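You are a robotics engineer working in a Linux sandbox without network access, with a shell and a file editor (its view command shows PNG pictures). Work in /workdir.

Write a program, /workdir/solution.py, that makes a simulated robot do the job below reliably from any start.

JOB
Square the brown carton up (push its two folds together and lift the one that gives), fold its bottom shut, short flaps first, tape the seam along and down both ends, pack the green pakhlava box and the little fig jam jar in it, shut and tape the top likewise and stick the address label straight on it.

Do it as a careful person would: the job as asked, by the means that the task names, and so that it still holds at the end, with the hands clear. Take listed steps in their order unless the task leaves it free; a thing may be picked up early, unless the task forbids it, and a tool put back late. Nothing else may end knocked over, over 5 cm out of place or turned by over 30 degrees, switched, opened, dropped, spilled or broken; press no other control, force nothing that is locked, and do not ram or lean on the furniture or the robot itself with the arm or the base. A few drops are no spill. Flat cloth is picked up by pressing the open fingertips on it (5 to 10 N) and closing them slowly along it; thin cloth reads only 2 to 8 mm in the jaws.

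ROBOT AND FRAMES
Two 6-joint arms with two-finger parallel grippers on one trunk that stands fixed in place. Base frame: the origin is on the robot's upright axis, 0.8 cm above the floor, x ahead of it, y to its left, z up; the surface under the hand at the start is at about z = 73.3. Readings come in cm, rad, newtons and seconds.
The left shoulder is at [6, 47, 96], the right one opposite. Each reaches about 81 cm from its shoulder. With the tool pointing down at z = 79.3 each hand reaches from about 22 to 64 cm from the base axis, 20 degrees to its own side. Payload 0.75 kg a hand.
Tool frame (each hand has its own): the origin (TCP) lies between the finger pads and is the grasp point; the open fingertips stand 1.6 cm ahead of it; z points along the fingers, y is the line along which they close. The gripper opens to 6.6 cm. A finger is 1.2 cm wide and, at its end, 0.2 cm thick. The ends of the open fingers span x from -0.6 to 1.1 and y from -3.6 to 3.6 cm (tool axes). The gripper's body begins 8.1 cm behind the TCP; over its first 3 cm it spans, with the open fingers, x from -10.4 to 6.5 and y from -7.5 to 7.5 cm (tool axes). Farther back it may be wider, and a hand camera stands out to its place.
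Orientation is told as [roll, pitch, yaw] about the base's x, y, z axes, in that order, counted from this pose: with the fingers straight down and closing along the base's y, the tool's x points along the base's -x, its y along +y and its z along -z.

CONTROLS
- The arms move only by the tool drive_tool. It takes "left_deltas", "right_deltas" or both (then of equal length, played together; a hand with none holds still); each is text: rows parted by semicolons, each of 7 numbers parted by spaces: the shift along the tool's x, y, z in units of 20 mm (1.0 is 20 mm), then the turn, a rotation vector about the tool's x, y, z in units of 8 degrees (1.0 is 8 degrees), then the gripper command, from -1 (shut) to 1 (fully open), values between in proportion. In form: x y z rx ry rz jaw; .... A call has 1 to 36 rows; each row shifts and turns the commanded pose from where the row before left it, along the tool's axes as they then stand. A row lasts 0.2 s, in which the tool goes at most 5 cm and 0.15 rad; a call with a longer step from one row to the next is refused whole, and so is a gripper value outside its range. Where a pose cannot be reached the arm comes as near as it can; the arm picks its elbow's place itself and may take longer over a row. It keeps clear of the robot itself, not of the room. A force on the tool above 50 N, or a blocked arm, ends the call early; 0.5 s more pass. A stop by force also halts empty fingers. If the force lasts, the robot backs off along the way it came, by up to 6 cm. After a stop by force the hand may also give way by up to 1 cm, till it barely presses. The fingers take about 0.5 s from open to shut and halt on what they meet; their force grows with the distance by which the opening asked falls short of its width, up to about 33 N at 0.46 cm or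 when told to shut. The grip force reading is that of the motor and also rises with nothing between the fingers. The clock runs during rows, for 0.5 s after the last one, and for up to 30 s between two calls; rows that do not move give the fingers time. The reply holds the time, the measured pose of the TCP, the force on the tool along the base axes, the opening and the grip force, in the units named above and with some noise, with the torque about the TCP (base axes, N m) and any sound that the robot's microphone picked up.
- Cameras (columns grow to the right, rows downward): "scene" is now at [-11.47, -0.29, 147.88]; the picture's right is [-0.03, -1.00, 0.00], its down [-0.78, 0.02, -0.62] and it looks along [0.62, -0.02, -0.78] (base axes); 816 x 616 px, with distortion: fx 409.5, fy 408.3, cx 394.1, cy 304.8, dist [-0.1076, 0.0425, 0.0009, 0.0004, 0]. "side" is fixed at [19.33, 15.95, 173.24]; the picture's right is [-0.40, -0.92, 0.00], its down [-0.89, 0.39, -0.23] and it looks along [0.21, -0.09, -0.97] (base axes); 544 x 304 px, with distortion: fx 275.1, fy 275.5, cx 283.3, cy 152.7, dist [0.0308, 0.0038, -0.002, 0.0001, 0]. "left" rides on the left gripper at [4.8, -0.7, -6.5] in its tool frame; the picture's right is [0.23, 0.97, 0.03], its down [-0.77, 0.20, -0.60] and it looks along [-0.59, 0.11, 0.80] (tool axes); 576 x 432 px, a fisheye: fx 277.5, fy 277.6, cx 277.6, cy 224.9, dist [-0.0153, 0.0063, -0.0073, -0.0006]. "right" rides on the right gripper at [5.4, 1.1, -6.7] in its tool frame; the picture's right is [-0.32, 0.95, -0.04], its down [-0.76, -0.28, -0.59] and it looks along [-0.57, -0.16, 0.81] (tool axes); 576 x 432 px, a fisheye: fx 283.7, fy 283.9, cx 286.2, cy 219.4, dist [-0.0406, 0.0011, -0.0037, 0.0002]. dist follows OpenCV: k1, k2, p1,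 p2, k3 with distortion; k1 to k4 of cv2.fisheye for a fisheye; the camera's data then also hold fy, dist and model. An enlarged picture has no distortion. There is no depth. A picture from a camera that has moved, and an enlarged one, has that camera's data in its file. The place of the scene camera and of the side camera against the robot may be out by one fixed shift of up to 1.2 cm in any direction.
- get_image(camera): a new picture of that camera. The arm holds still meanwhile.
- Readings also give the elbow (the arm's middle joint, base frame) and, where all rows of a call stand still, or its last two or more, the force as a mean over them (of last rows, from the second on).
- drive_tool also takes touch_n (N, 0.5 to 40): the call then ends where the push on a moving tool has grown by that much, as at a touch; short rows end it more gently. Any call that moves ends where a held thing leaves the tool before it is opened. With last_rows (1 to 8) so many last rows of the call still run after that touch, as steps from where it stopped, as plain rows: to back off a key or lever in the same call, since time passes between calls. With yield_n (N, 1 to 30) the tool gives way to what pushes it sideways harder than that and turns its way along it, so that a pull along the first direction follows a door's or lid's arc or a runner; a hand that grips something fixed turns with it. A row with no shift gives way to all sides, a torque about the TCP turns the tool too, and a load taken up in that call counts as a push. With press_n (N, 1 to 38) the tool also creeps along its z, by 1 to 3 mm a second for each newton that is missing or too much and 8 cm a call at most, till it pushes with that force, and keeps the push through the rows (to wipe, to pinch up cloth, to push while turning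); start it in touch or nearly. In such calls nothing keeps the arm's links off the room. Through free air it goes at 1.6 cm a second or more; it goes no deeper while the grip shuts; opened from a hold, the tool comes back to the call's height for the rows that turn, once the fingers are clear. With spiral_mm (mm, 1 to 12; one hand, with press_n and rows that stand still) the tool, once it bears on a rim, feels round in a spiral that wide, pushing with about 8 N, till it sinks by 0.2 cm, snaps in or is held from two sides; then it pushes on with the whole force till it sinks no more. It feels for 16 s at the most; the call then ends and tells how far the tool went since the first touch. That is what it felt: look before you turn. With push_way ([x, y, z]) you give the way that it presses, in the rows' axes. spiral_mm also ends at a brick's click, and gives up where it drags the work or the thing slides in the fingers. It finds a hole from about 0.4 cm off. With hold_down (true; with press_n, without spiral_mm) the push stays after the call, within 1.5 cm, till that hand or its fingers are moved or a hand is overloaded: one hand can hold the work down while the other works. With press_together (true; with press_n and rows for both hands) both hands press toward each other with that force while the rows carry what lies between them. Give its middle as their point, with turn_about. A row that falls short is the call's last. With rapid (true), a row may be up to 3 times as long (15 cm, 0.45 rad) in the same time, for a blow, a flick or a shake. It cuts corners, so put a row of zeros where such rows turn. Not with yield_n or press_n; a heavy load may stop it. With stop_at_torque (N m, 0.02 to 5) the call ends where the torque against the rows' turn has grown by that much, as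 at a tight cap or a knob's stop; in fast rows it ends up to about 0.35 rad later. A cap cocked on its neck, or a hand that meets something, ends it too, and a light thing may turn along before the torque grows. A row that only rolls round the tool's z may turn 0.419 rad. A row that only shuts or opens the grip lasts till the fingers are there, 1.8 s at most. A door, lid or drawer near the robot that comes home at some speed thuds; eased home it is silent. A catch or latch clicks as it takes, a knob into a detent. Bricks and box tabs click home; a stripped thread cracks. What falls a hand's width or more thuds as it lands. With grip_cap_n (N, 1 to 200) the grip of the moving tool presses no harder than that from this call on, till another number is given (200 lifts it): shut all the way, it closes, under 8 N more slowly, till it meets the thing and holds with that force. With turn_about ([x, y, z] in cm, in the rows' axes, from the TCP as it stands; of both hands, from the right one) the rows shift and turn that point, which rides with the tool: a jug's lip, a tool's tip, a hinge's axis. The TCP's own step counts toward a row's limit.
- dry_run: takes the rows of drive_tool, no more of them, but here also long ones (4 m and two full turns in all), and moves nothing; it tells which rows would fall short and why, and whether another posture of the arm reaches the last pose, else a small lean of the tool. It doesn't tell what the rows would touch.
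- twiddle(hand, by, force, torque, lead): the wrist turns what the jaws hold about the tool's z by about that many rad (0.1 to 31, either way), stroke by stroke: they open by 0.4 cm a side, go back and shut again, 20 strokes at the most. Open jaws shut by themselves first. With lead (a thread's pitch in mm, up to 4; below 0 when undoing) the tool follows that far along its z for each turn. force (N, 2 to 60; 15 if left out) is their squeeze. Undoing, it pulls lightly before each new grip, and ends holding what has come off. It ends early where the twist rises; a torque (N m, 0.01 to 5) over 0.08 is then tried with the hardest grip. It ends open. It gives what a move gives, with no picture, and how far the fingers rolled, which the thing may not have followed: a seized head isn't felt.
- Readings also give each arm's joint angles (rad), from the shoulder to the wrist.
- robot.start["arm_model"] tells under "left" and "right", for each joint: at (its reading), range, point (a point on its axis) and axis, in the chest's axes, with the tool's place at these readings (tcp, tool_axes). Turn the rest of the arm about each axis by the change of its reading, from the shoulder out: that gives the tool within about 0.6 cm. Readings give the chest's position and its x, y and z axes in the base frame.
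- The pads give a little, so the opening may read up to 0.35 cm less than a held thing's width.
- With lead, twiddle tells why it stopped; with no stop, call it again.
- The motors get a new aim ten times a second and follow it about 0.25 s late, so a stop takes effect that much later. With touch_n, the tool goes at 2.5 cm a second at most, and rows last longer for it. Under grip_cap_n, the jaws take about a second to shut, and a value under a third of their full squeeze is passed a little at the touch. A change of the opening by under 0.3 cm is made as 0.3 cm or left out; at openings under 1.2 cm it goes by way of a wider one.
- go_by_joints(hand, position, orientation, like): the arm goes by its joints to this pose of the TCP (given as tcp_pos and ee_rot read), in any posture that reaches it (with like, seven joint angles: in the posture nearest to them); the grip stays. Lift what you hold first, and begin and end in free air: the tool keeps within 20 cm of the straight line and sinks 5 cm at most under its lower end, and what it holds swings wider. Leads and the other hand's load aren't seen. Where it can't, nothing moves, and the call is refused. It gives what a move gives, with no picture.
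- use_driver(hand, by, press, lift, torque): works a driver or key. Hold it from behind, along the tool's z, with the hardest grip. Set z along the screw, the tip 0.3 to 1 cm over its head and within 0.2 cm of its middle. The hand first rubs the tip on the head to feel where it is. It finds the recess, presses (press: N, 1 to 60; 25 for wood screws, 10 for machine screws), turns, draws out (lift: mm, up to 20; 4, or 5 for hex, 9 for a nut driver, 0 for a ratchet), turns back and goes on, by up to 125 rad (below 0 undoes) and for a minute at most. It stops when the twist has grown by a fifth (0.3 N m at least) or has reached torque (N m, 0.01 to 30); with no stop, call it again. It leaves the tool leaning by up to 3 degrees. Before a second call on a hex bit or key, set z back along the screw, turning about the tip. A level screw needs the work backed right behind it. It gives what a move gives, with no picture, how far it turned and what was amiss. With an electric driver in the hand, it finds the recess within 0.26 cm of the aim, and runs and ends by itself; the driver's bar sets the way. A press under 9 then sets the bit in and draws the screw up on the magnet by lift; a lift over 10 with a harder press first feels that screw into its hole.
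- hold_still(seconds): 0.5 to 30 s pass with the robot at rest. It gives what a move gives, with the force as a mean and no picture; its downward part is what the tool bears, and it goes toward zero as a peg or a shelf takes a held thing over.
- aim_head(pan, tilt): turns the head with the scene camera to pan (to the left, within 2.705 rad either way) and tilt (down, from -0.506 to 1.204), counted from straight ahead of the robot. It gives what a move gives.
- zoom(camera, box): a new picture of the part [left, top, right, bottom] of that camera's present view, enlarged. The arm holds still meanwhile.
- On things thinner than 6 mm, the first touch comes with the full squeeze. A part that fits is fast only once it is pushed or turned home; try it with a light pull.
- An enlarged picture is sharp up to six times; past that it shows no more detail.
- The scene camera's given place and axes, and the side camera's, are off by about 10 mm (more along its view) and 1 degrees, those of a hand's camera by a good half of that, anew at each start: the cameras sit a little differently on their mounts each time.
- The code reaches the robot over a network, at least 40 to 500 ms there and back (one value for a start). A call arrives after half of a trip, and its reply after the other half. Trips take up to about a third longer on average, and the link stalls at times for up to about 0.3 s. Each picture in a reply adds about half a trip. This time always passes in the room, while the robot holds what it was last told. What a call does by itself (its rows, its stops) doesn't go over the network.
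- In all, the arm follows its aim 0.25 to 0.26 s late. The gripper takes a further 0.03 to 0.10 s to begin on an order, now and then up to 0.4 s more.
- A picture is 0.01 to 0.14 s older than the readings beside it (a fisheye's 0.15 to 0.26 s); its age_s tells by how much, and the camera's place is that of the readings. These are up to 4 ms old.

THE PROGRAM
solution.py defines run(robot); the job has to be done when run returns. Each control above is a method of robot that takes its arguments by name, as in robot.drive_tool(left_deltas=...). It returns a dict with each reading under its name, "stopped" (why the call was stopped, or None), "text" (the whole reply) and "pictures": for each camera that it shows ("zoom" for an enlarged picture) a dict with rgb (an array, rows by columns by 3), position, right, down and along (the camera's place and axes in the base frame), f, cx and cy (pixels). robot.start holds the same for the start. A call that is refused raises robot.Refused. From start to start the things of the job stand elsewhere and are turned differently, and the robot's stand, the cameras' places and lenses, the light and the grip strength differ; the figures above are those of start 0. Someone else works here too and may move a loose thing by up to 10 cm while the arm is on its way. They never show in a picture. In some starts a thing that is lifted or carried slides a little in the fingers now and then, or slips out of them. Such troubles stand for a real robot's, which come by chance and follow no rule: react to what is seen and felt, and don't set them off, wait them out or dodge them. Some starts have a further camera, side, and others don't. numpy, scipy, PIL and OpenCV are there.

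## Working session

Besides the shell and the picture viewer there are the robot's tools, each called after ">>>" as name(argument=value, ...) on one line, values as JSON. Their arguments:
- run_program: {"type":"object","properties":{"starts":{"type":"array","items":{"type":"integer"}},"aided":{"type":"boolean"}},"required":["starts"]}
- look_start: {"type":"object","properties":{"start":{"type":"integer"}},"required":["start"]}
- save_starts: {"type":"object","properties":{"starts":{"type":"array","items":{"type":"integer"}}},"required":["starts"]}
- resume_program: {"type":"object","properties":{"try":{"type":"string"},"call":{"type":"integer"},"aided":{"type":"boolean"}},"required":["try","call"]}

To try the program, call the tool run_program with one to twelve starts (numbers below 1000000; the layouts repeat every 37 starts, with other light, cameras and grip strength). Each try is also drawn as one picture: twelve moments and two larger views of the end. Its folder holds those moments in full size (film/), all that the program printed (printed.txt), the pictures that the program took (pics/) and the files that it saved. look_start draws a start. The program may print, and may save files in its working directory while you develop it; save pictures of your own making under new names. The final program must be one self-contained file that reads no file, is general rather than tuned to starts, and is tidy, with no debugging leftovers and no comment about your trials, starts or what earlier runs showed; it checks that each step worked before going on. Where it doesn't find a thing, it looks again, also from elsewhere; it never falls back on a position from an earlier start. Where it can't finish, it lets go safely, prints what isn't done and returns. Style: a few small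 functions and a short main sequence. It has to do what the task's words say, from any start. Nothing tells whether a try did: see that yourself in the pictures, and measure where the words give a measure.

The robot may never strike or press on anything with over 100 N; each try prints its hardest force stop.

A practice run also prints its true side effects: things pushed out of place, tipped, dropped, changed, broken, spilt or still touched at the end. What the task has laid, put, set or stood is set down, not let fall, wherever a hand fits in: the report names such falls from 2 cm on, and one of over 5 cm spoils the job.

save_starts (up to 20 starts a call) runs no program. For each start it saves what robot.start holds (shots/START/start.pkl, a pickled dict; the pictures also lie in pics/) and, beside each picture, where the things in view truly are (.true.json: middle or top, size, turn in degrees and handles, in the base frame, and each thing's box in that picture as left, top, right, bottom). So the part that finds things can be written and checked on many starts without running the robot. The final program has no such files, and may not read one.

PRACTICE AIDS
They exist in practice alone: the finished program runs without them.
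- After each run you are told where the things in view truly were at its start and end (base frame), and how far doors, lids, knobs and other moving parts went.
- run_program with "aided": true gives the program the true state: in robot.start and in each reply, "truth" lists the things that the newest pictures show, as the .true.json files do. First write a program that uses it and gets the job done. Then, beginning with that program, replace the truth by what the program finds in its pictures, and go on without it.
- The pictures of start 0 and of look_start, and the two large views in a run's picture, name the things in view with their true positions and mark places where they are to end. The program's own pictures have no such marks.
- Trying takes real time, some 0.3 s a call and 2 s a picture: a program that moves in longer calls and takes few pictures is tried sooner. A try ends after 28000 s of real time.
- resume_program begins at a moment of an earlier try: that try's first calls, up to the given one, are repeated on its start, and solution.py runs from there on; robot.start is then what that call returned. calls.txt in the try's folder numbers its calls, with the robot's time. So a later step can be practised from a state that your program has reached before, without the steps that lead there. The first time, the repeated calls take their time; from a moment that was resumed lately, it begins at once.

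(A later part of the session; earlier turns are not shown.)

```bash
cd /workdir && cat src/a_geometry.py src/b_arms.py
```

```text
"""Erects, packs, tapes and labels a carton with two arms.

Lengths are in cm, angles in degrees, forces in newtons; poses are 4 x 4 matrices, alone or stacked.
A hand's pose is that of the point between its fingertips. A carton's frame has x along its
length, from the left hand's end to the right hand's, y away from the robot and z up.
"""
from collections import namedtuple
from contextlib import suppress

import cv2
import numpy as np
from numpy.linalg import inv, norm
from scipy.optimize import differential_evolution, least_squares, lsq_linear
from scipy.spatial.transform import Rotation


class Trouble(Exception):
    """A step did not come out as it should."""


class OutOfReach(Trouble):
    """An arm could not take a pose."""


# ------------------------------------------------------------------ geometry

X, Y, Z = range(3)


def sin(angle):
    return np.sin(np.radians(angle))


def cos(angle):
    return np.cos(np.radians(angle))


def atan(y, x):
    return np.degrees(np.arctan2(y, x))


def wrap(angle, period=360):
    return (angle + period / 2) % period - period / 2


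def shift(x=0.0, y=0.0, z=0.0):
    offset = np.stack(np.broadcast_arrays(x, y, z), -1)
    frame = np.tile(np.eye(4), offset.shape[:-1] + (1, 1))
    frame[..., :3, 3] = offset
    return frame


def spin(axis, angle):
    frame, i, j = np.tile(np.eye(4), np.shape(angle) + (1, 1)), (axis + 1) % 3, (axis + 2) % 3
    frame[..., i, i] = frame[..., j, j] = cos(angle)
    frame[..., j, i], frame[..., i, j] = sin(angle), -sin(angle)
    return frame


def spot(x, y, z, yaw):
    return shift(x, y, z) @ spin(Z, yaw)


def aim(x, y, z, bearing, dip, roll=0):
    """A hand at (x, y, z) that points along the bearing and down by dip, its camera underneath."""
    return spot(x, y, z, bearing) @ spin(Y, 90 + np.asarray(dip)) @ spin(Z, roll)


def place(frame):
    return frame[..., :3, 3]


def yaw_of(frame):
    return atan(frame[..., 1, 0], frame[..., 0, 0])


def carried(frame, points):
    return np.asarray(points, float) @ np.swapaxes(frame[..., :3, :3], -1, -2) + frame[..., None, :3, 3]


def difference(goal, frame):
    """Shift and rotation vector, in base axes, that take frame to goal."""
    turn = Rotation.from_matrix(goal[..., :3, :3] @ np.swapaxes(frame[..., :3, :3], -1, -2))
    return np.concatenate([place(goal) - place(frame), turn.as_rotvec(degrees=True)], -1)


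def moved(frame, step):
    result = shift(*step[:3]) @ frame
    result[:3, :3] = Rotation.from_rotvec(step[3:], degrees=True).as_matrix() @ frame[:3, :3]
    return result


def grid(*axes):
    return [values.ravel() for values in np.meshgrid(*axes)]


def corners(size):
    return np.column_stack(grid((-0.5, 0.5), (-0.5, 0.5), (0, 1))) * size


def drum(radius, bottom, top):
    angles, heights = grid(np.arange(0, 360, 15), (bottom, top))
    return np.column_stack([radius * cos(angles), radius * sin(angles), heights])


Block = namedtuple("Block", "frame size")  # stands on its frame's origin


def clearance(balls, blocks):
    """The least gap between balls (x, y, z, radius) and blocks."""
    least = np.full(balls.shape[:-2], np.inf)
    for frame, size in blocks:
        beyond = abs(carried(inv(frame @ shift(z=size[2] / 2)), balls[..., :3])) - np.divide(size, 2)
        gaps = norm(np.maximum(beyond, 0), axis=-1) + np.minimum(beyond.max(-1), 0) - balls[..., 3]
        least = np.minimum(least, gaps.min(-1))
    return least


def balls_at(frame, balls):
    centres = carried(frame, balls[:, :3])
    return np.concatenate([centres, np.broadcast_to(balls[:, 3:], centres.shape[:-1] + (1,))], -1)


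# ------------------------------------------------------------------ the arms' build

HANDS = LEFT, RIGHT = "left", "right"
SIDES = {LEFT: 1, RIGHT: -1}
SHOULDER = {LEFT: shift(6, 47, 96), RIGHT: shift(6, -47, 96)}
JOINT_SIGNS = {LEFT: np.array([-1, 1, 1, -1, 1, -1]), RIGHT: np.ones(6)}
LOWEST, HIGHEST = np.array([[-165, -95, 40, -166, -97, -166], [165, 62, 168, 166, 118, 166]])
STRIDE = 8  # the most that a joint turns in one row
UPPER_ARM, ELBOW_OFFSET, FOREARM = 30, 5.955, 30
WRIST_TO_TIPS, TIPS_TO_TCP = shift(0.35, 0, 21.52), shift(-0.35, 0, -1.55)
STIFFNESS = np.radians([70, 265, 227, 78, 45, 10.4])  # N m for each degree
SAG = np.array([0, 0.15, 0.155, 0.57, 0.29, 0])  # degrees for each N m of weight
FRICTION = np.array([0.115, 0.17, 0.17, 0.115, 0.23, 0.14])
LOAD_FRICTION = np.array([0, 0.08, 0.08, 0.23, 0, 0])
PLATFORM = Block(shift(-12), (60, 140, 83.3))
BODY = [Block(shift(6, 47), (20, 20, 100)), Block(shift(6, -47), (20, 20, 100)), Block(shift(-18), (20, 30, 160))]
HAND_BALLS = np.array(
    [(x, y, -10, 1.3) for x in (-1.2, 0.6) for y in (-6.2, -3.7, -1.2, 1.2, 3.7, 6.2)]
    + [(5, 0, -9.6, 1.1), (-8.5, 0, -13.6, 2.9), (-1.3, 0, -13, 2.9), (-0.3, 0, -17, 3), (-0.3, 0, -21.5, 3.4)])


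def hand_balls(jaw):
    fingers = [(0, side * (jaw / 2 + 0.2 * radius), -depth, radius)
               for side in (-1, 1) for depth, radius in ((0.5, 0.5), (2, 1), (4, 1.7), (6.5, 2.4))]
    return np.vstack([fingers, HAND_BALLS])


def links(hand, joints):
    """The frames of the elbow, the wrist and the fingertips."""
    q = np.moveaxis(joints, -1, 0)
    elbow = SHOULDER[hand] @ spin(Z, q[0]) @ spin(Y, q[1]) @ shift(ELBOW_OFFSET, 0, UPPER_ARM)
    wrist = elbow @ spin(Y, q[2]) @ shift(z=FOREARM)
    return elbow, wrist, wrist @ spin(Z, q[3]) @ spin(Y, q[4]) @ spin(Z, q[5]) @ WRIST_TO_TIPS


def postures(hand, pose):
    """Both sets of joint angles for a pose, and the room that each has to spare, roughly in cm."""
    x, y, z = np.moveaxis(place(inv(SHOULDER[hand]) @ pose @ inv(WRIST_TO_TIPS)), -1, 0)
    upper, kink, span = np.hypot(UPPER_ARM, ELBOW_OFFSET), atan(ELBOW_OFFSET, UPPER_ARM), norm([x, y, z], axis=0)
    bend = np.degrees(np.arccos(np.clip((span ** 2 - upper ** 2 - FOREARM ** 2) / (2 * upper * FOREARM), -1, 1)))
    lean = atan(np.hypot(x, y), z) - atan(FOREARM * sin(bend), upper + FOREARM * cos(bend))
    w = spin(Y, -lean - bend) @ spin(Z, -atan(y, x)) @ pose
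    one = np.stack([atan(y, x), lean - kink, bend + kink, atan(w[..., 1, 2], w[..., 0, 2]),
                    atan(norm(w[..., :2, 2], axis=-1), w[..., 2, 2]), atan(w[..., 2, 1], -w[..., 2, 0])], -1)
    both = np.stack([one, wrap(one * [1, 1, 1, 1, -1, 1] + [0, 0, 0, 180, 0, 180])])
    room = np.minimum(both - LOWEST, HIGHEST - both)[..., [1, 3, 4, 5]].min(-1) / 2
    return both, np.minimum(room, np.minimum(59 - span, span - 16))


def jacobian(hand, joints, point=np.eye(4)):
    poses = links(hand, joints + 0.01 * np.eye(7, 6))[2] @ point
    return poses[6], difference(poses[:6], poses[6]).T / 0.01


def weight_torques(hand, joints, load):
    elbow, wrist, tips = (place(frame)[:, 2] for frame in links(hand, joints + 0.01 * np.eye(7, 6)))
    energy = 0.0981 * (0.7 * elbow + 0.92 * wrist + (0.28 + load) * tips)
    return (energy[:6] - energy[6]) / np.radians(0.01)


# ------------------------------------------------------------------ moving the arms

Way = namedtuple("Way", "poses jaw push", defaults=(None, 0))  # jaw: opening; push: force in base axes
Load = namedtuple("Load", "name thing grip mass balls nose", defaults=[np.eye(4)])  # grip, nose: in the thing's frame
NO_LOAD = Load(None, None, np.eye(4), 0, np.empty((0, 4)))
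ROW_TIME, ROWS_PER_CALL, WIDE_OPEN = 0.2, 36, 6.6


class Arm:
    """One arm: what it was last told, and how to tell it more."""

    def __init__(self, hand, reply):
        self.hand, self.load = hand, NO_LOAD
        self.zeros = np.zeros(6)  # what the joints' readings are out by
        self.read(reply)
        self.jaw = self.opening
        self.start_anew()

    def read(self, reply):
        self.measured = np.degrees(np.delete(reply[f"{self.hand}_joint angles"], 2)) * JOINT_SIGNS[self.hand] + self.zeros
        self.at, self.opening = links(self.hand, self.measured)[2], reply[f"{self.hand}_gripper_width"]

    @property
    def nose(self):
        """Where the hand, or what it holds, meets the work; in the hand's frame."""
        return inv(self.load.grip) @ self.load.nose

    def tcp(self, joints):
        """The pose that the robot reads at these joint angles."""
        return links(self.hand, joints - self.zeros)[2] @ TIPS_TO_TCP

    def start_anew(self):
        self.pose, self.joints, self.sent = self.at, self.measured, self.tcp(self.measured)
        self.push, self.trend, self.adrift = np.zeros(3), np.zeros(6), True

    def balls(self, joints, jaw):
        elbow, wrist, tips = links(self.hand, joints)
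        forearm = np.array([(0, 0, -depth, 4) for depth in range(5, 31, 5)])
        return np.concatenate([balls_at(tips, hand_balls(jaw)), balls_at(wrist, forearm),
                               balls_at(tips @ inv(self.load.grip), self.load.balls)], -2)

    def follow(self, pose, before):
        """Joint angles within a stride of those before. Where these can't give the pose, the hand leans about its nose."""
        lowest = LOWEST + np.array([0, 0, 20, 0, 0, 0]) * self.load.mass  # a loaded arm should not stretch
        weights, joints = np.array([1, 1, 1, 0.07, 0.07, 0.07]), np.clip(before, lowest, HIGHEST)
        bounds = np.clip([joints - STRIDE, joints + STRIDE], lowest, HIGHEST)
        for _ in range(3):
            now, slopes = jacobian(self.hand, joints, self.nose)
            terms = np.vstack([slopes * weights[:, None], 0.003 * np.eye(6)])
            wanted = np.concatenate([difference(pose @ self.nose, now) * weights, 0.003 * (before - joints)])
            joints = joints + lsq_linear(terms, wanted, bounds - joints, "bvls").x
        return joints

    def row(self, joints, jaw, push):
        """The row that leads to these joint angles, allowing for sag, friction and the wanted push."""
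        self.trend = np.clip(self.trend + (joints - self.joints) / 0.17, -1, 1)
        self.joints, self.jaw, self.push = joints, jaw, push
        self.pose, slopes = links(self.hand, joints)[2], jacobian(self.hand, joints, self.nose)[1]
        weight = weight_torques(self.hand, joints, self.load.mass)
        lead = weight * SAG + self.trend * (FRICTION + abs(weight) * LOAD_FRICTION)
        lead += np.degrees(push @ slopes[:3]) / 100 / STIFFNESS
        step = difference(inv(self.sent) @ self.tcp(joints + lead), np.eye(4))
        step = np.round(step / max(1, norm(step[:3]) / 4.9, norm(step[3:]) / 8.5), 3)
        self.sent = self.sent @ moved(np.eye(4), step)
        return " ".join(f"{value:.6f}" for value in (*step[:3] / 2, *step[3:] / 8, np.clip(2 * jaw / WIDE_OPEN - 1, -1, 1)))

    def posture_for(self, poses):
        """Joint angles for the first of the poses from which the others are followed best."""
        between = [moved(a, part * difference(b, a)) for a, b in zip(poses, poses[1:]) for part in np.arange(0, 1, 0.2)]
        both, room = postures(self.hand, np.array([*between, poses[-1]]))
        turning = abs(np.diff(both, axis=1)).sum((1, 2)) + abs(both[:, 0] - self.joints).sum(1) / 2
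        joints = both[np.argmin(turning + abs(both[:, 0, [3, 5]]).sum(1) - 400 * np.minimum(room, 0).mean(1)), 0]
        for _ in range(3):
            joints = self.follow(poses[0], joints)
        return joints

    def route(self, goal, jaw, blocks, other):
        """A path of joint angles to the goal, straight or by one waypoint, clear of blocks and the other arm."""
        spread = np.linspace(0, 1, 300)[:, None] ** 0.5 * [25, 25, 25, 50, 40, 50]
        vias = (self.joints + goal) / 2 + np.random.default_rng(0).normal(size=spread.shape) * spread
        best = None
        for batch in np.split(np.clip(vias, LOWEST, HIGHEST), [1, 60, 120, 180, 240]):
            paths = np.concatenate([np.linspace(self.joints, batch, 16)[:-1], np.linspace(batch, goal, 16)])
            balls = self.balls(paths, jaw)
            gaps = np.minimum(clearance(balls, blocks), gap_between(balls, other))
            gone, left = (norm(balls - balls[end], axis=-1).max(-1) for end in (0, -1))
            wanted = np.minimum(3, np.minimum(gaps[0] + gone / 8, gaps[-1] + left / 8) - 0.5)
            lack = np.maximum(wanted - gaps, 0).max(0)
            costs = 300 * lack + norm(np.diff(balls, axis=0), axis=-1).max(-1).sum(0)
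            pick = costs.argmin()
            if best is None or costs[pick] < best[0]:
                best = costs[pick], lack[pick], paths[:, pick]
            if best[1] < 0.1:
                break
        if best[1] > 2:
            raise Trouble(f"the {self.hand} arm finds no free way")
        return best[2]

    def paced(self, path):
        """The path at one set of joint angles for each row."""
        poses = links(self.hand, path)[2]
        steps = difference(poses[1:], poses[:-1])
        rows = np.max([abs(np.diff(path, axis=0)).max(1) / STRIDE, norm(steps[:, :3], axis=1) / 4,
                       norm(steps[:, 3:], axis=1) / 7.5], 0) * (1.4 if self.load.name else 1)
        clock = np.cumsum([0, *rows])
        ticks = np.linspace(0, clock[-1], int(clock[-1]) + 2)[1:]
        return np.column_stack([np.interp(ticks, clock, joint) for joint in path.T])


def gap_between(balls, others):
    a, b = balls[..., :, None, :], others[..., None, :, :]
    return (norm(a[..., :3] - b[..., :3], axis=-1) - a[..., 3] - b[..., 3]).min((-1, -2))


def padded(values, length):
    return [values[min(i, len(values) - 1)] for i in range(length)]


class Arms(dict):
    """Both arms, by hand."""

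    def __init__(self, robot):
        super().__init__({hand: Arm(hand, robot.start) for hand in HANDS})
        self.robot, self.report = robot, ""

    def call(self, control, **arguments):
        reply = getattr(self.robot, control)(**arguments)
        self.report = reply["text"]
        halted = reply["stopped"] or "out of reach" in self.report
        for arm in self.values():
            arm.read(reply)
            if halted:
                arm.start_anew()
        if halted:
            raise Trouble(reply["stopped"]) if reply["stopped"] else OutOfReach("a pose was out of reach")

    def play(self, tracks, **options):
        length = max(map(len, tracks.values()))
        for first in range(0, length, ROWS_PER_CALL):
            rows = {f"{hand}_deltas": ";".join(self[hand].row(*state) for state in padded(track, length)[first:][:ROWS_PER_CALL])
                    for hand, track in tracks.items()}
            self.call("drive_tool", **rows, **options)

    def spaced(self, ways, speed):
        """For each row along the ways, each hand's pose, opening and push."""
        stops = {}
        for hand, way in ways.items():
            arm, poses = self[hand], np.reshape(way.poses, (-1, 4, 4))
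            jaws = np.broadcast_to(arm.jaw if way.jaw is None else way.jaw, len(poses))
            stops[hand] = [(arm.pose, arm.jaw, arm.push), *zip(poses, jaws, np.broadcast_to(way.push, (len(poses), 3)))]
        length = max(map(len, stops.values()))
        for i in range(length - 1):
            legs = {hand: padded(stops[hand], length)[i:i + 2] for hand in ways}
            steps = {hand: difference(end[0], begin[0]) for hand, (begin, end) in legs.items()}
            seconds = max(max(norm(step[:3]) / speed, norm(step[3:]) / min(5 * speed, 34)) for step in steps.values())
            for part in np.linspace(0, 1, int(seconds / ROW_TIME) + 2)[1:]:
                yield {hand: (moved(begin[0], part * steps[hand]), *(a + part * (b - a) for a, b in zip(begin[1:], end[1:])))
                       for hand, (begin, end) in legs.items()}

    def glide(self, ways, speed=8):
        """Moves the hands in step and in straight lines through the poses of their ways."""
        joints = {hand: self[hand].follow(self[hand].pose, self[hand].measured) for hand in ways}
        tracks = {hand: [] for hand in ways}
        for goals in self.spaced(ways, speed):
            for _ in range(20):
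                before = dict(joints)
                for hand, (pose, jaw, push) in goals.items():
                    joints[hand] = self[hand].follow(pose, before[hand])
                    tracks[hand].append((joints[hand], jaw, push))
                if all(abs(joints[hand] - before[hand]).max() < STRIDE - 0.01 for hand in ways):
                    break
            for hand in ways:
                if norm(place((links(hand, joints[hand])[2] - goals[hand][0]) @ self[hand].nose)) > 1:
                    raise OutOfReach(f"the work is out of the {hand} hand's reach")
        self.play(tracks)

    def move(self, hand, poses, jaw=None, push=0, speed=8):
        self.glide({hand: Way(poses, jaw, push)}, speed)

    def insist(self, ways):
        """Goes pose by pose against a resistance, each time aiming farther by what was missing."""
        leads = {hand: place(self[hand].pose - self[hand].at) for hand in ways}
        for i in range(max(len(way.poses) for way in ways.values())):
            goals = {hand: way.poses[min(i, len(way.poses) - 1)] for hand, way in ways.items()}
            self.glide({hand: Way(shift(*leads[hand]) @ goals[hand]) for hand in ways}, speed=5)
            for hand in ways:
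                lead = leads[hand] + place(goals[hand] - self[hand].at)
                leads[hand] = lead / max(1, norm(lead) / 4)

    def travel(self, ways, blocks):
        """Takes the hands through free air to the first poses of their ways."""
        standing = {hand: arm.balls(arm.joints, arm.jaw) for hand, arm in self.items()}
        tracks = {}
        for hand, way in ways.items():
            arm, other = self[hand], RIGHT if hand == LEFT else LEFT
            jaw = arm.jaw if way.jaw is None else way.jaw
            goal = arm.posture_for(np.reshape(way.poses, (-1, 4, 4)))
            path = arm.paced(arm.route(goal, max(jaw, arm.jaw), blocks, standing[other]))
            tracks[hand] = [(joints, width, np.zeros(3)) for joints, width in zip(path, np.linspace(arm.jaw, jaw, len(path) + 1)[1:])]
            standing[hand] = arm.balls(goal, jaw)
        length = max(map(len, tracks.values()))
        sweeps = [self[hand].balls(np.array([state[0] for state in padded(track, length)]), WIDE_OPEN) for hand, track in tracks.items()]
        together = len(sweeps) == 1 or gap_between(*sweeps).min() > 2
        for group in [tracks] if together else [dict([item]) for item in tracks.items()]:
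            self.sweep(group)
        for hand in ways:
            if self[hand].adrift or abs(self[hand].measured - self[hand].joints).max() > 60 or norm(place(self[hand].pose - self[hand].at)) > 1:
                self.settle(self[hand])

    def sweep(self, tracks):
        """Plays tracks through free air. Rows may fail where a wrist is straight; that place is passed by the joints."""
        try:
            self.play(tracks)
        except OutOfReach:
            hand, track = max(tracks.items(), key=lambda item: len(item[1]))
            reached = norm(difference(links(hand, np.array([state[0] for state in track]))[2], self[hand].at), axis=1).argmin()
            tracks = {hand: track[reached + 2:] or track[-1:] for hand, track in tracks.items()}
            for hand, track in tracks.items():
                self[hand].row(*track[0])
                self.settle(self[hand])
            self.play(tracks)

    def settle(self, arm):
        """In free air: gives the robot the arm's pose and posture outright, for the rows to count from."""
        arm.sent, arm.adrift = arm.tcp(arm.joints), False
        angles = Rotation.from_matrix((arm.sent @ spin(Y, 180))[:3, :3]).as_euler("xyz")
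        self.call("go_by_joints", hand=arm.hand, position=place(arm.sent).tolist(), orientation=angles.tolist(),
                  like=np.insert(np.radians(arm.joints) * JOINT_SIGNS[arm.hand], 2, 0).tolist())
        self.move(arm.hand, arm.pose)

    def grip(self, hand, jaw, force=200):
        """Opens or shuts the fingers and returns the opening that they come to."""
        arm = self[hand]
        self.play({hand: [(arm.joints, jaw, arm.push)] * 3}, grip_cap_n=force)
        return arm.opening

    def wait(self, seconds):
        self.call("hold_still", seconds=seconds)
```

```bash
cd /workdir && cat src/c_things.py src/d_vision.py
```

```text
# ------------------------------------------------------------------ the things of the job

BOX, JAR, GUN, LABEL, CARTON = "green pakhlava box", "little fig jam jar", "red tape gun", "address label", "brown carton"
SIZES = {BOX: (12, 5.5, 3.35), JAR: (4.5, 4.5, 5), GUN: (30.7, 12.5, 5.8), LABEL: (7.6, 11.4, 0)}  # the jar's is its lid's width
LONG, SHORT, WALL, FLAP, CARD = 22, 15, 10.1, 7.7, 0.4  # the carton's inner sizes
END, SIDE, FOLD = LONG / 2 + CARD, SHORT / 2 + CARD, (LONG + SHORT) / 2
BOTTOM_NEAR, BOTTOM_UP, TOP_NEAR, TOP_UP = range(1, 5)  # the carton's stances, a quarter turn apart
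MIDDLE_HEIGHT = {BOTTOM_NEAR: SIDE, BOTTOM_UP: WALL / 2 + FLAP + 0.1, TOP_NEAR: SIDE, TOP_UP: WALL / 2 + 0.2}
BOTTOM, TOP = range(2)
SHORT_FLAPS, LONG_FLAPS = slice(0, 2), slice(2, 4)  # of an end's left, right, far and near flap
ROLLER = shift(14.15, -5.05, 2.9)  # in the frame of the gun as it lies, x from its handle forward
GUN_PARTS = [Block(shift(-8.9, -1.75), (13, 2.4, 4.7)), Block(shift(3.55, 0.65), (11, 7.5, 5.8)),
             Block(shift(3.55, 0.65), (7.5, 11, 5.8)), Block(shift(12, -3.5), (7, 6, 5.8))]
GUN_BALLS = np.array([(-13.5, -1.75, 2.9, 2.2), (-9.5, -1.75, 2.9, 2.2), (13.5, -4.3, 2.9, 2.9)]
                     + [(3.55 + 3 * cos(angle), 0.65 + 3 * sin(angle), 2.9, 2.9) for angle in range(0, 360, 60)])
# The red handle and hub, then the roll and the roller with the blade.
GUN_OUTLINE = [corners((12.7, 1.9, 3.2)) + (-8.95, -1.8, 1.3), drum(3.7, 5.3, 5.4) + (3.55, 0.65, 0),
               drum(5.5, 0.5, 5.3) + (3.55, 0.65, 0), np.vstack([drum(1.2, 0.5, 5.3) + (14.15, -5.05, 0), drum(0.1, 0.5, 5.3) + (12.5, -2.7, 0)])]
FEEDER = Block(shift(0, 2.6, -7.5), (12, 11.8, 7.5))  # in the frame of the label
FEEDER_OUTLINE = corners((11.7, 10.8, 7.5)) + (0, 3, -7.5)


def carton_parts(stance, angle, flaps):
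    """The corners of the carton's body and of each flap, from the table under its middle; angle is that between its walls."""
    lean, depth = SHORT / 2 * cos(angle), SHORT / 2 * sin(angle)
    middle = shift(z=depth + CARD if stance % 2 else MIDDLE_HEIGHT[stance]) @ spin(X, -90 * stance)
    walls = middle @ spot([-LONG / 2, LONG / 2, -lean, lean], [0, 0, depth, -depth], 0, [270 - angle, 90 - angle, 90, -90])
    sheets = np.array([corners((CARD, width, 1)) + (CARD / 2, 0, 0) for width in (SHORT, SHORT, LONG, LONG)])
    parts = [np.vstack(carried(walls, (sheets - (0, 0, 0.5)) * (1, 1, WALL)))]
    for end, angles in ((-1, flaps[BOTTOM, [0, 1, 3, 2]]), (1, flaps[TOP])):
        hinges = walls @ shift(z=end * (WALL / 2 - np.array([CARD, CARD, 0, 0]))) @ spin(Y, -end * angles)
        parts += list(carried(hinges, sheets * (1, 0.96, end * FLAP)))
    return parts


class Job:
    """The robot and all that is known of the work."""

    def __init__(self, robot):
        self.robot, self.arms = robot, Arms(robot)
        self.table = 74  # to within a cm or two, until it is measured
        self.grey = self.edge = None  # the table's colour and near edge
        self.lens, self.mount = None, np.eye(4)  # the scene camera, and its true place against the stated one
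        self.things, self.limits = {}, []
        self.carton, self.stance, self.angle, self.flaps = None, BOTTOM_NEAR, 2, np.zeros((2, 4))
        self.work_spot = self.pack_spot = self.gun_home = None
        self.failures = 0  # of the present step

    @property
    def rim(self):
        """The carton's frame at the upper edge of its walls."""
        return self.carton @ shift(z=MIDDLE_HEIGHT[self.stance] + WALL / 2)

    @property
    def flat(self):
        """The frame that the lying carton would have if it sank flat."""
        return self.carton @ shift(SHORT / 2 * (1 - cos(self.angle)))

    @property
    def upper_end(self):
        return TOP if self.stance == TOP_UP else BOTTOM

    @property
    def upper_flaps(self):
        return self.flaps[self.upper_end]

    def blocks(self, *names):
        found = []
        for name in names:
            if name == CARTON and self.carton is not None:
                extent = abs(np.vstack(carton_parts(self.stance, self.angle, self.flaps))).max(0)
                found.append(Block(self.carton, extent * (2, 2, 1)))
            elif name in self.things:
                thing = self.things[name]
                parts = {GUN: GUN_PARTS, LABEL: [FEEDER, Block(shift(), thing.size)]}.get(name, [Block(shift(), thing.size)])
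                found += [Block(thing.frame @ part.frame, part.size) for part in parts]
        return found

    def travel(self, ways):
        room = [Block(shift(), (300, 300, self.table)), PLATFORM, *BODY, *self.limits]
        self.arms.travel(ways, room + self.blocks(CARTON, *self.things))

    def park(self, *hands):
        self.travel({hand: Way(aim(42, 34 * SIDES[hand] - 4, self.table + 32, -20 * SIDES[hand], 45)) for hand in hands or HANDS})


# ------------------------------------------------------------------ pictures

Picture = namedtuple("Picture", "rgb frame focus centre grey")  # grey: the table's colour
# Colours: the least and the most hue, saturation and brightness, all against the table's.
BROWN, RED = ((20, 0.17, -1.3), (85, 0.62, 0.4)), ((-35, 0.5, -1.2), (30, 3, 0.7))
GREEN, YELLOW = ((110, 0.25, -1.7), (180, 3, 0.4)), ((63, 0.55, -1), (100, 3, 0.6))
DARK, WARM = ((-180, 0, -5), (180, 0.5, -0.38)), ((-35, 0.22, -1.2), (85, 3, 0.7))
FINGER = np.array([(side * x, y, -depth) for depth, x, thickness in ((0, 0.5, 0.1), (0.3, 0.6, 0.11), (5.7, 2.4, 1.9))
                   for side in (-1, 1) for y in (0, thickness)])


def camera_frame(shot):
    return np.vstack([np.transpose([shot[key] for key in ("right", "down", "along", "position")]), [0, 0, 0, 1]])


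def blur(image, sigma):
    return cv2.GaussianBlur(np.float32(image), (0, 0), sigma)


def look(job, point, half):
    """An enlarged picture from the scene camera, about 2 * half wide at the point."""
    lens, (x, y, depth) = job.lens, carried(inv(camera_frame(job.lens) @ job.mount), [point])[0]
    middle = np.array([x, y]) / depth * lens["f"] * (1 + lens["dist"][0] * (x * x + y * y) / depth ** 2)
    size = np.array(lens["rgb"].shape[1::-1]) - 1
    reach = np.minimum(half * lens["f"] / depth * np.array([1, 0.75]), size / 2)
    middle = np.clip(middle + (lens["cx"], lens["cy"]), reach, size - reach)
    shot = job.robot.zoom(camera="scene", box=[int(edge) for edge in (*middle - reach, *middle + reach)])["pictures"]["zoom"]
    return Picture(blur(shot["rgb"], 1), camera_frame(shot) @ job.mount, shot["f"], (shot["cx"], shot["cy"]), job.grey)


def look_at(job, name):
    frame, size = job.blocks(CARTON)[0] if name == CARTON else job.things[name]
    return look(job, place(frame @ shift(z=size[Z] / 2)), 19 if max(size) < 20 else 32)


def overview(job):
    return look(job, (45, -10, job.table), 72)


def look_by_hand(job, hand):
    """An enlarged picture from a hand's camera, whose place is corrected by where the fingertips show."""
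    arm, shot = job.arms[hand], job.robot.zoom(camera=hand, box=[96, 16, 480, 304])["pictures"]["zoom"]
    rgb, frame = blur(shot["rgb"], 1), arm.at @ TIPS_TO_TCP @ inv(arm.tcp(arm.measured)) @ camera_frame(shot)
    picture, errors = Picture(rgb, frame, shot["f"], (shot["cx"], shot["cy"]), table_colour(rgb)), []
    for tip, pixel in see_fingertips(picture, arm):
        known, ray = place(arm.at @ shift(*tip) - frame), rays(picture, pixel)
        errors.append(known - ray * (known @ ray) / (ray @ ray))
    return picture._replace(frame=shift(*np.mean(errors, 0)) @ frame) if errors else picture


def seen_from(frame, picture):
    return picture._replace(frame=inv(frame) @ picture.frame)


def project(picture, points):
    view = (np.asarray(points) - place(picture.frame)) @ picture.frame[:3, :3]
    return view[..., :2] / np.maximum(view[..., 2:], 1) * picture.focus + picture.centre


def rays(picture, pixels):
    return np.insert((pixels - np.array(picture.centre)) / picture.focus, 2, 1, axis=-1) @ picture.frame[:3, :3].T


def level_with(picture, pixel, height):
    """The point at that height which the pixel shows."""
    ray = rays(picture, pixel)
    return place(picture.frame) + ray * (height - place(picture.frame)[Z]) / ray[Z]


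def colours_at(picture, xs, ys, zs):
    pixels = np.clip(project(picture, np.column_stack(grid(xs, ys, zs))), 0, np.array(picture.rgb.shape[1::-1]) - 1)
    return picture.rgb[tuple(np.int32(pixels).T[::-1])]


def table_colour(colours):
    return np.median(colours[colours.min(-1) >= np.median(colours.min(-1))], 0)


def tints(picture):
    red, green, blue = np.moveaxis(np.log((picture.rgb + 4) / (picture.grey + 4)), -1, 0)
    return np.dstack([atan(green - blue, red - green), np.hypot(green - blue, red - green), np.max([red, green, blue], 0)])


def evidence(job, picture, colour):
    """1 where the picture shows the colour, -1 where it is plain, and near 0 where the colour could be hidden."""
    tint = tints(picture)
    plain = (tint[..., 1] < 0.17) * np.interp(tint[..., 2], [-0.9, -0.5], [0, 1])
    across = np.cross(place(job.edge - picture.frame), job.edge[:3, Y])
    over_table = rays(picture, np.dstack(np.indices(plain.shape)[::-1])) @ across > 0
    return np.float32(np.where(cv2.inRange(tint, *np.array(colour)) * over_table, 1, -np.maximum(plain, 0.1)))


def silhouette(picture, parts, holes=()):
    """Where the picture would show these convex parts."""
    canvas = np.zeros(picture.rgb.shape[:2], np.float32)
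    for i, part in enumerate([*parts, *holes]):
        cv2.fillConvexPoly(canvas, cv2.convexHull(np.int32(project(picture, part) * 16)), float(i < len(parts)), shift=4)
    return canvas


def match(image, shape, pixel, offset, size, sigma, reach):
    """How far the shape's outline around the pixel is shifted in the image, and its contrast there."""
    edges = cv2.getRectSubPix(blur(shape, sigma) - blur(shape, 2 * sigma), (size, size), pixel.tolist())
    edges *= np.outer(np.hanning(size), np.hanning(size)) ** 0.5
    edges /= np.where(edges > 0, edges[edges > 0].sum(), -edges[edges < 0].sum()) + 1e-3
    contrast = cv2.matchTemplate(cv2.getRectSubPix(image, (size + 2 * reach,) * 2, (pixel + offset).tolist()), edges, cv2.TM_CCORR)
    return offset + np.subtract(cv2.minMaxLoc(contrast)[3], reach), contrast.max()


def best_fit(signs, shape_for, spans):
    """The changes, each within its span, with which the shape best covers the evidence."""
    def cost(shares):
        return 100 * shares @ shares - np.sum(shape_for(*shares * spans) * signs)

    return spans * differential_evolution(cost, [(-1, 1)] * len(spans), x0=np.zeros(len(spans)), popsize=6, maxiter=40,
                                          recombination=0.9, tol=0, polish=False, seed=0).x


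def see_fingertips(picture, arm):
    """Each open fingertip that shows clearly: its place in the hand and its pixel."""
    dark = -np.log(np.clip(picture.rgb.max(2), 60, 130))
    fingers = silhouette(seen_from(arm.at, picture), [(FINGER + (0, arm.opening / 2, 0)) * (1, side, 1) for side in (-1, 1)])
    rough, _ = match(dark, fingers, project(picture, place(arm.at)), 0, 341, 4, 170)
    for tip in np.array([(0, side * (arm.opening / 2 + 0.05), 0) for side in (-1, 1)]):
        pixel = project(picture, place(arm.at @ shift(*tip)))
        offset, contrast = match(dark, fingers, pixel, rough, 51, 1, 22)
        if contrast > 0.25:
            yield tip, pixel + offset


# ------------------------------------------------------------------ finding things

# outline: gives the parts that have the thing's colour, and the holes in them, for values near one of the guesses
Model = namedtuple("Model", "name frame outline guesses spans")
# The colour that tells a thing (the label by its feeder), how far to either side its turn is sought, and the least contrast.
LOOKS = {CARTON: (BROWN, 45, 0.7), GUN: (RED, 180, 0.85), BOX: (GREEN, 90, 1), JAR: (YELLOW, 0, 1), LABEL: (DARK, 60, 1)}


def carton_model(job, stance):
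    def outline(angle, *upper_flaps):
        flaps = job.flaps.copy()
        flaps[job.upper_end] = upper_flaps
        return carton_parts(stance, max(angle, 2), flaps), []

    angles = range(2, 120, 22) if stance == BOTTOM_NEAR else [job.angle]
    spans = [15 * (job.flaps[BOTTOM].min() < 30)] + [0 if stance % 2 else 14] * 4
    return Model(CARTON, job.carton, outline, [(angle, *job.upper_flaps) for angle in angles], spans)


def thing_model(job, name, leeway):
    def outline(width, height):
        size = job.things[name].size * (width, width, height)
        if name == LABEL:
            return [FEEDER_OUTLINE], [corners(size)]
        return {GUN: GUN_OUTLINE[:2], BOX: [corners(size)], JAR: [drum(0.5, 0.79, 1.12) * size[X]]}[name], []

    return Model(name, job.things[name].frame, outline, [(1, 1)], [leeway, leeway * (name == BOX)])


def locate(job, picture, model):
    """Seeks a thing all over the picture. Returns the contrast along its outline, its frame and the outline's values."""
    def shape(frame, values):
        return silhouette(seen_from(frame, picture), *model.outline(*values))

    def at_pixel(turn, values):
        middle = np.vstack(model.outline(*values)[0]).mean(0)
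        height = job.table + middle[Z] + FEEDER.size[Z] * (model.name == LABEL)
        return spot(*level_with(picture, pixel, height), yaw_of(model.frame) + turn) @ shift(*-middle), values

    def changed(x, y, yaw, *changes):
        return rough[0] @ spot(x, y, 0, yaw), np.add(rough[1], changes)

    colour, turns, _ = LOOKS[model.name]
    signs, pixel = evidence(job, picture, colour), np.array(picture.rgb.shape[1::-1]) / 2
    options = [(turn, values) for turn in range(-turns, turns + 1, 15) for values in model.guesses]
    for reach in (380, 50):
        scale = picture.focus / max(norm(place(at_pixel(*options[0])[0] - picture.frame)), 10)
        found = [(*match(signs, shape(*at_pixel(*option)), pixel, 0, 701, 0.6 * scale, reach), option) for option in options]
        offset, _, option = max(found, key=lambda result: result[1])
        pixel = pixel + offset
    rough = at_pixel(*option)
    frame, values = changed(*best_fit(signs, lambda *changes: shape(*changed(*changes)), [1.5, 1.5, min(turns, 14), *model.spans]))
    return match(signs, shape(frame, values), pixel, 0, 901, 0.2 * scale, 0)[1], frame, values


def views(job, model):
    """Pictures in which to seek a thing: as the arms stand, with the arms out of the way, and from a hand above it."""
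    hand = LEFT if place(model.frame)[Y] > 0 else RIGHT
    yield look_at(job, model.name)
    if model.name in (BOX, JAR) and norm(place(job.arms[hand].at - model.frame)) < 20:
        yield look_by_hand(job, hand)
    job.park()
    yield overview(job)
    job.travel({hand: Way(spot(*place(model.frame), -25 * SIDES[hand]) @ aim(-9, 0, 20, 0, 90), WIDE_OPEN)})
    yield look_by_hand(job, hand)


def find(job, name, leeway=0):
    """Takes note of where the thing now is and returns its frame; leeway is how much its size may be out by."""
    model = carton_model(job, job.stance) if name == CARTON else thing_model(job, name, leeway)
    for picture in views(job, model):
        contrast, frame, values = locate(job, picture, model)
        if contrast > LOOKS[name][2]:
            if name == CARTON:
                job.carton, job.angle = frame, max(values[0], 2)
            else:
                job.things[name] = Block(frame, job.things[name].size * values[[0, 0, 1]])
            return frame
    raise Trouble(f"the {name} is not to be seen")


def find_stance(job, *stances):
    picture = look_at(job, CARTON)
    job.stance = max(stances, key=lambda stance: locate(job, picture, carton_model(job, stance))[0])
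    find(job, CARTON)


def find_table(job):
    """Takes note of the table's colour and its near edge."""
    def edge(x, yaw):
        return spot(26 + x, -5, job.table, yaw)

    def top(x, yaw):
        return silhouette(picture, [[*carried(edge(x, yaw), [(0, -45, 0), (0, 45, 0)]), (50, -50, job.table), (50, 40, job.table)]])

    picture = overview(job)
    job.grey = table_colour(colours_at(picture, np.arange(33, 67), np.arange(-60, 50), job.table))
    job.edge = edge(*best_fit(np.sign(tints(picture._replace(grey=job.grey))[..., 2] + 0.45), top, [11, 12]))


def find_gun_in_hand(job):
    """Takes note of how the gun has slid and drooped between the pads."""
    def slid(x, z, droop):
        return arm.at @ shift(x, 0, z - 1.5) @ spin(Y, droop) @ shift(z=1.5) @ inv(arm.load.grip)

    def shape(*changes):
        return silhouette(seen_from(slid(*changes), picture), GUN_OUTLINE)

    arm = job.arms[RIGHT]
    picture = look(job, place(slid(0, 0, 0)), 23)
    arm.load = arm.load._replace(grip=inv(slid(*best_fit(evidence(job, picture, WARM), shape, [2.5, 2.5, 30]))) @ arm.at)


# ------------------------------------------------------------------ checking the work


def confirm_flaps(job, which, angle):
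    """Takes note of the angle that upper flaps were bent to, unless one of them still shows where it stood."""
    before = job.flaps.copy()
    job.upper_flaps[which] = angle
    find(job, CARTON)
    picture = look_at(job, CARTON)
    signs, picture = evidence(job, picture, BROWN), seen_from(job.carton, picture)
    covered = silhouette(picture, carton_parts(job.stance, job.angle, job.flaps))
    for part in carton_parts(job.stance, job.angle, before):
        if np.sum(signs[silhouette(picture, [part]) > covered] - 0.5) > 400:
            job.flaps = before
            raise Trouble("a flap did not stay as it was bent")


def is_packed(job, name):
    job.park()
    find(job, CARTON)
    picture = look_at(job, CARTON)
    opening = silhouette(seen_from(job.rim, picture), [corners((LONG, SHORT, 0))])
    return blur(opening * evidence(job, picture, LOOKS[name][0]) > 0, 10).max() > 0.45


def shows_tape(picture, xs, zs):
    """Whether the seam's line is redder there than the card to either side of it."""
    near, middle, far = (np.log(np.median(colours_at(picture, xs, y + np.linspace(-0.8, 0.8, 9), zs), 0) + 4) for y in (-4.8, 0, 4.8))
    return (middle - (near + far) / 2) @ (2, -1, 0) > 0.08


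def check_tape(job):
    """The scene camera sees the seam and the left end wall, the right hand's camera the right one."""
    job.park(LEFT)
    find(job, CARTON)
    scene, heights = seen_from(job.rim, look_at(job, CARTON)), (-1.5, -2, -2.5)
    job.travel({RIGHT: Way(job.rim @ aim(END + 7, -5, 1, 130, 22, -90), WIDE_OPEN)})
    if not all(shows_tape(scene, (x - 1, x, x + 1), 0.2) for x in (-8, 0, 8)):
        raise Trouble("the tape does not cover the seam")
    if not shows_tape(scene, -END, heights) or not shows_tape(seen_from(job.rim, look_by_hand(job, RIGHT)), END, heights):
        raise Trouble("the tape does not run down both ends")


def check_label(job, seat):
    def shape(x, y, yaw):
        return silhouette(seen_from(seat @ spot(x, y, 0, yaw), picture), [corners(SIZES[LABEL])])

    picture = look_at(job, CARTON)
    white = -evidence(job, picture, WARM) * silhouette(seen_from(job.rim, picture), [corners((2 * END, 2 * SIDE, CARD))])
    x, y, yaw = best_fit(white, shape, [4, 4, 30])
    if np.average(white, weights=shape(x, y, yaw)) < 0.7:
        raise Trouble("the label does not lie on the carton")
    if abs(yaw) > 8:
        raise Trouble("the label is askew")
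```

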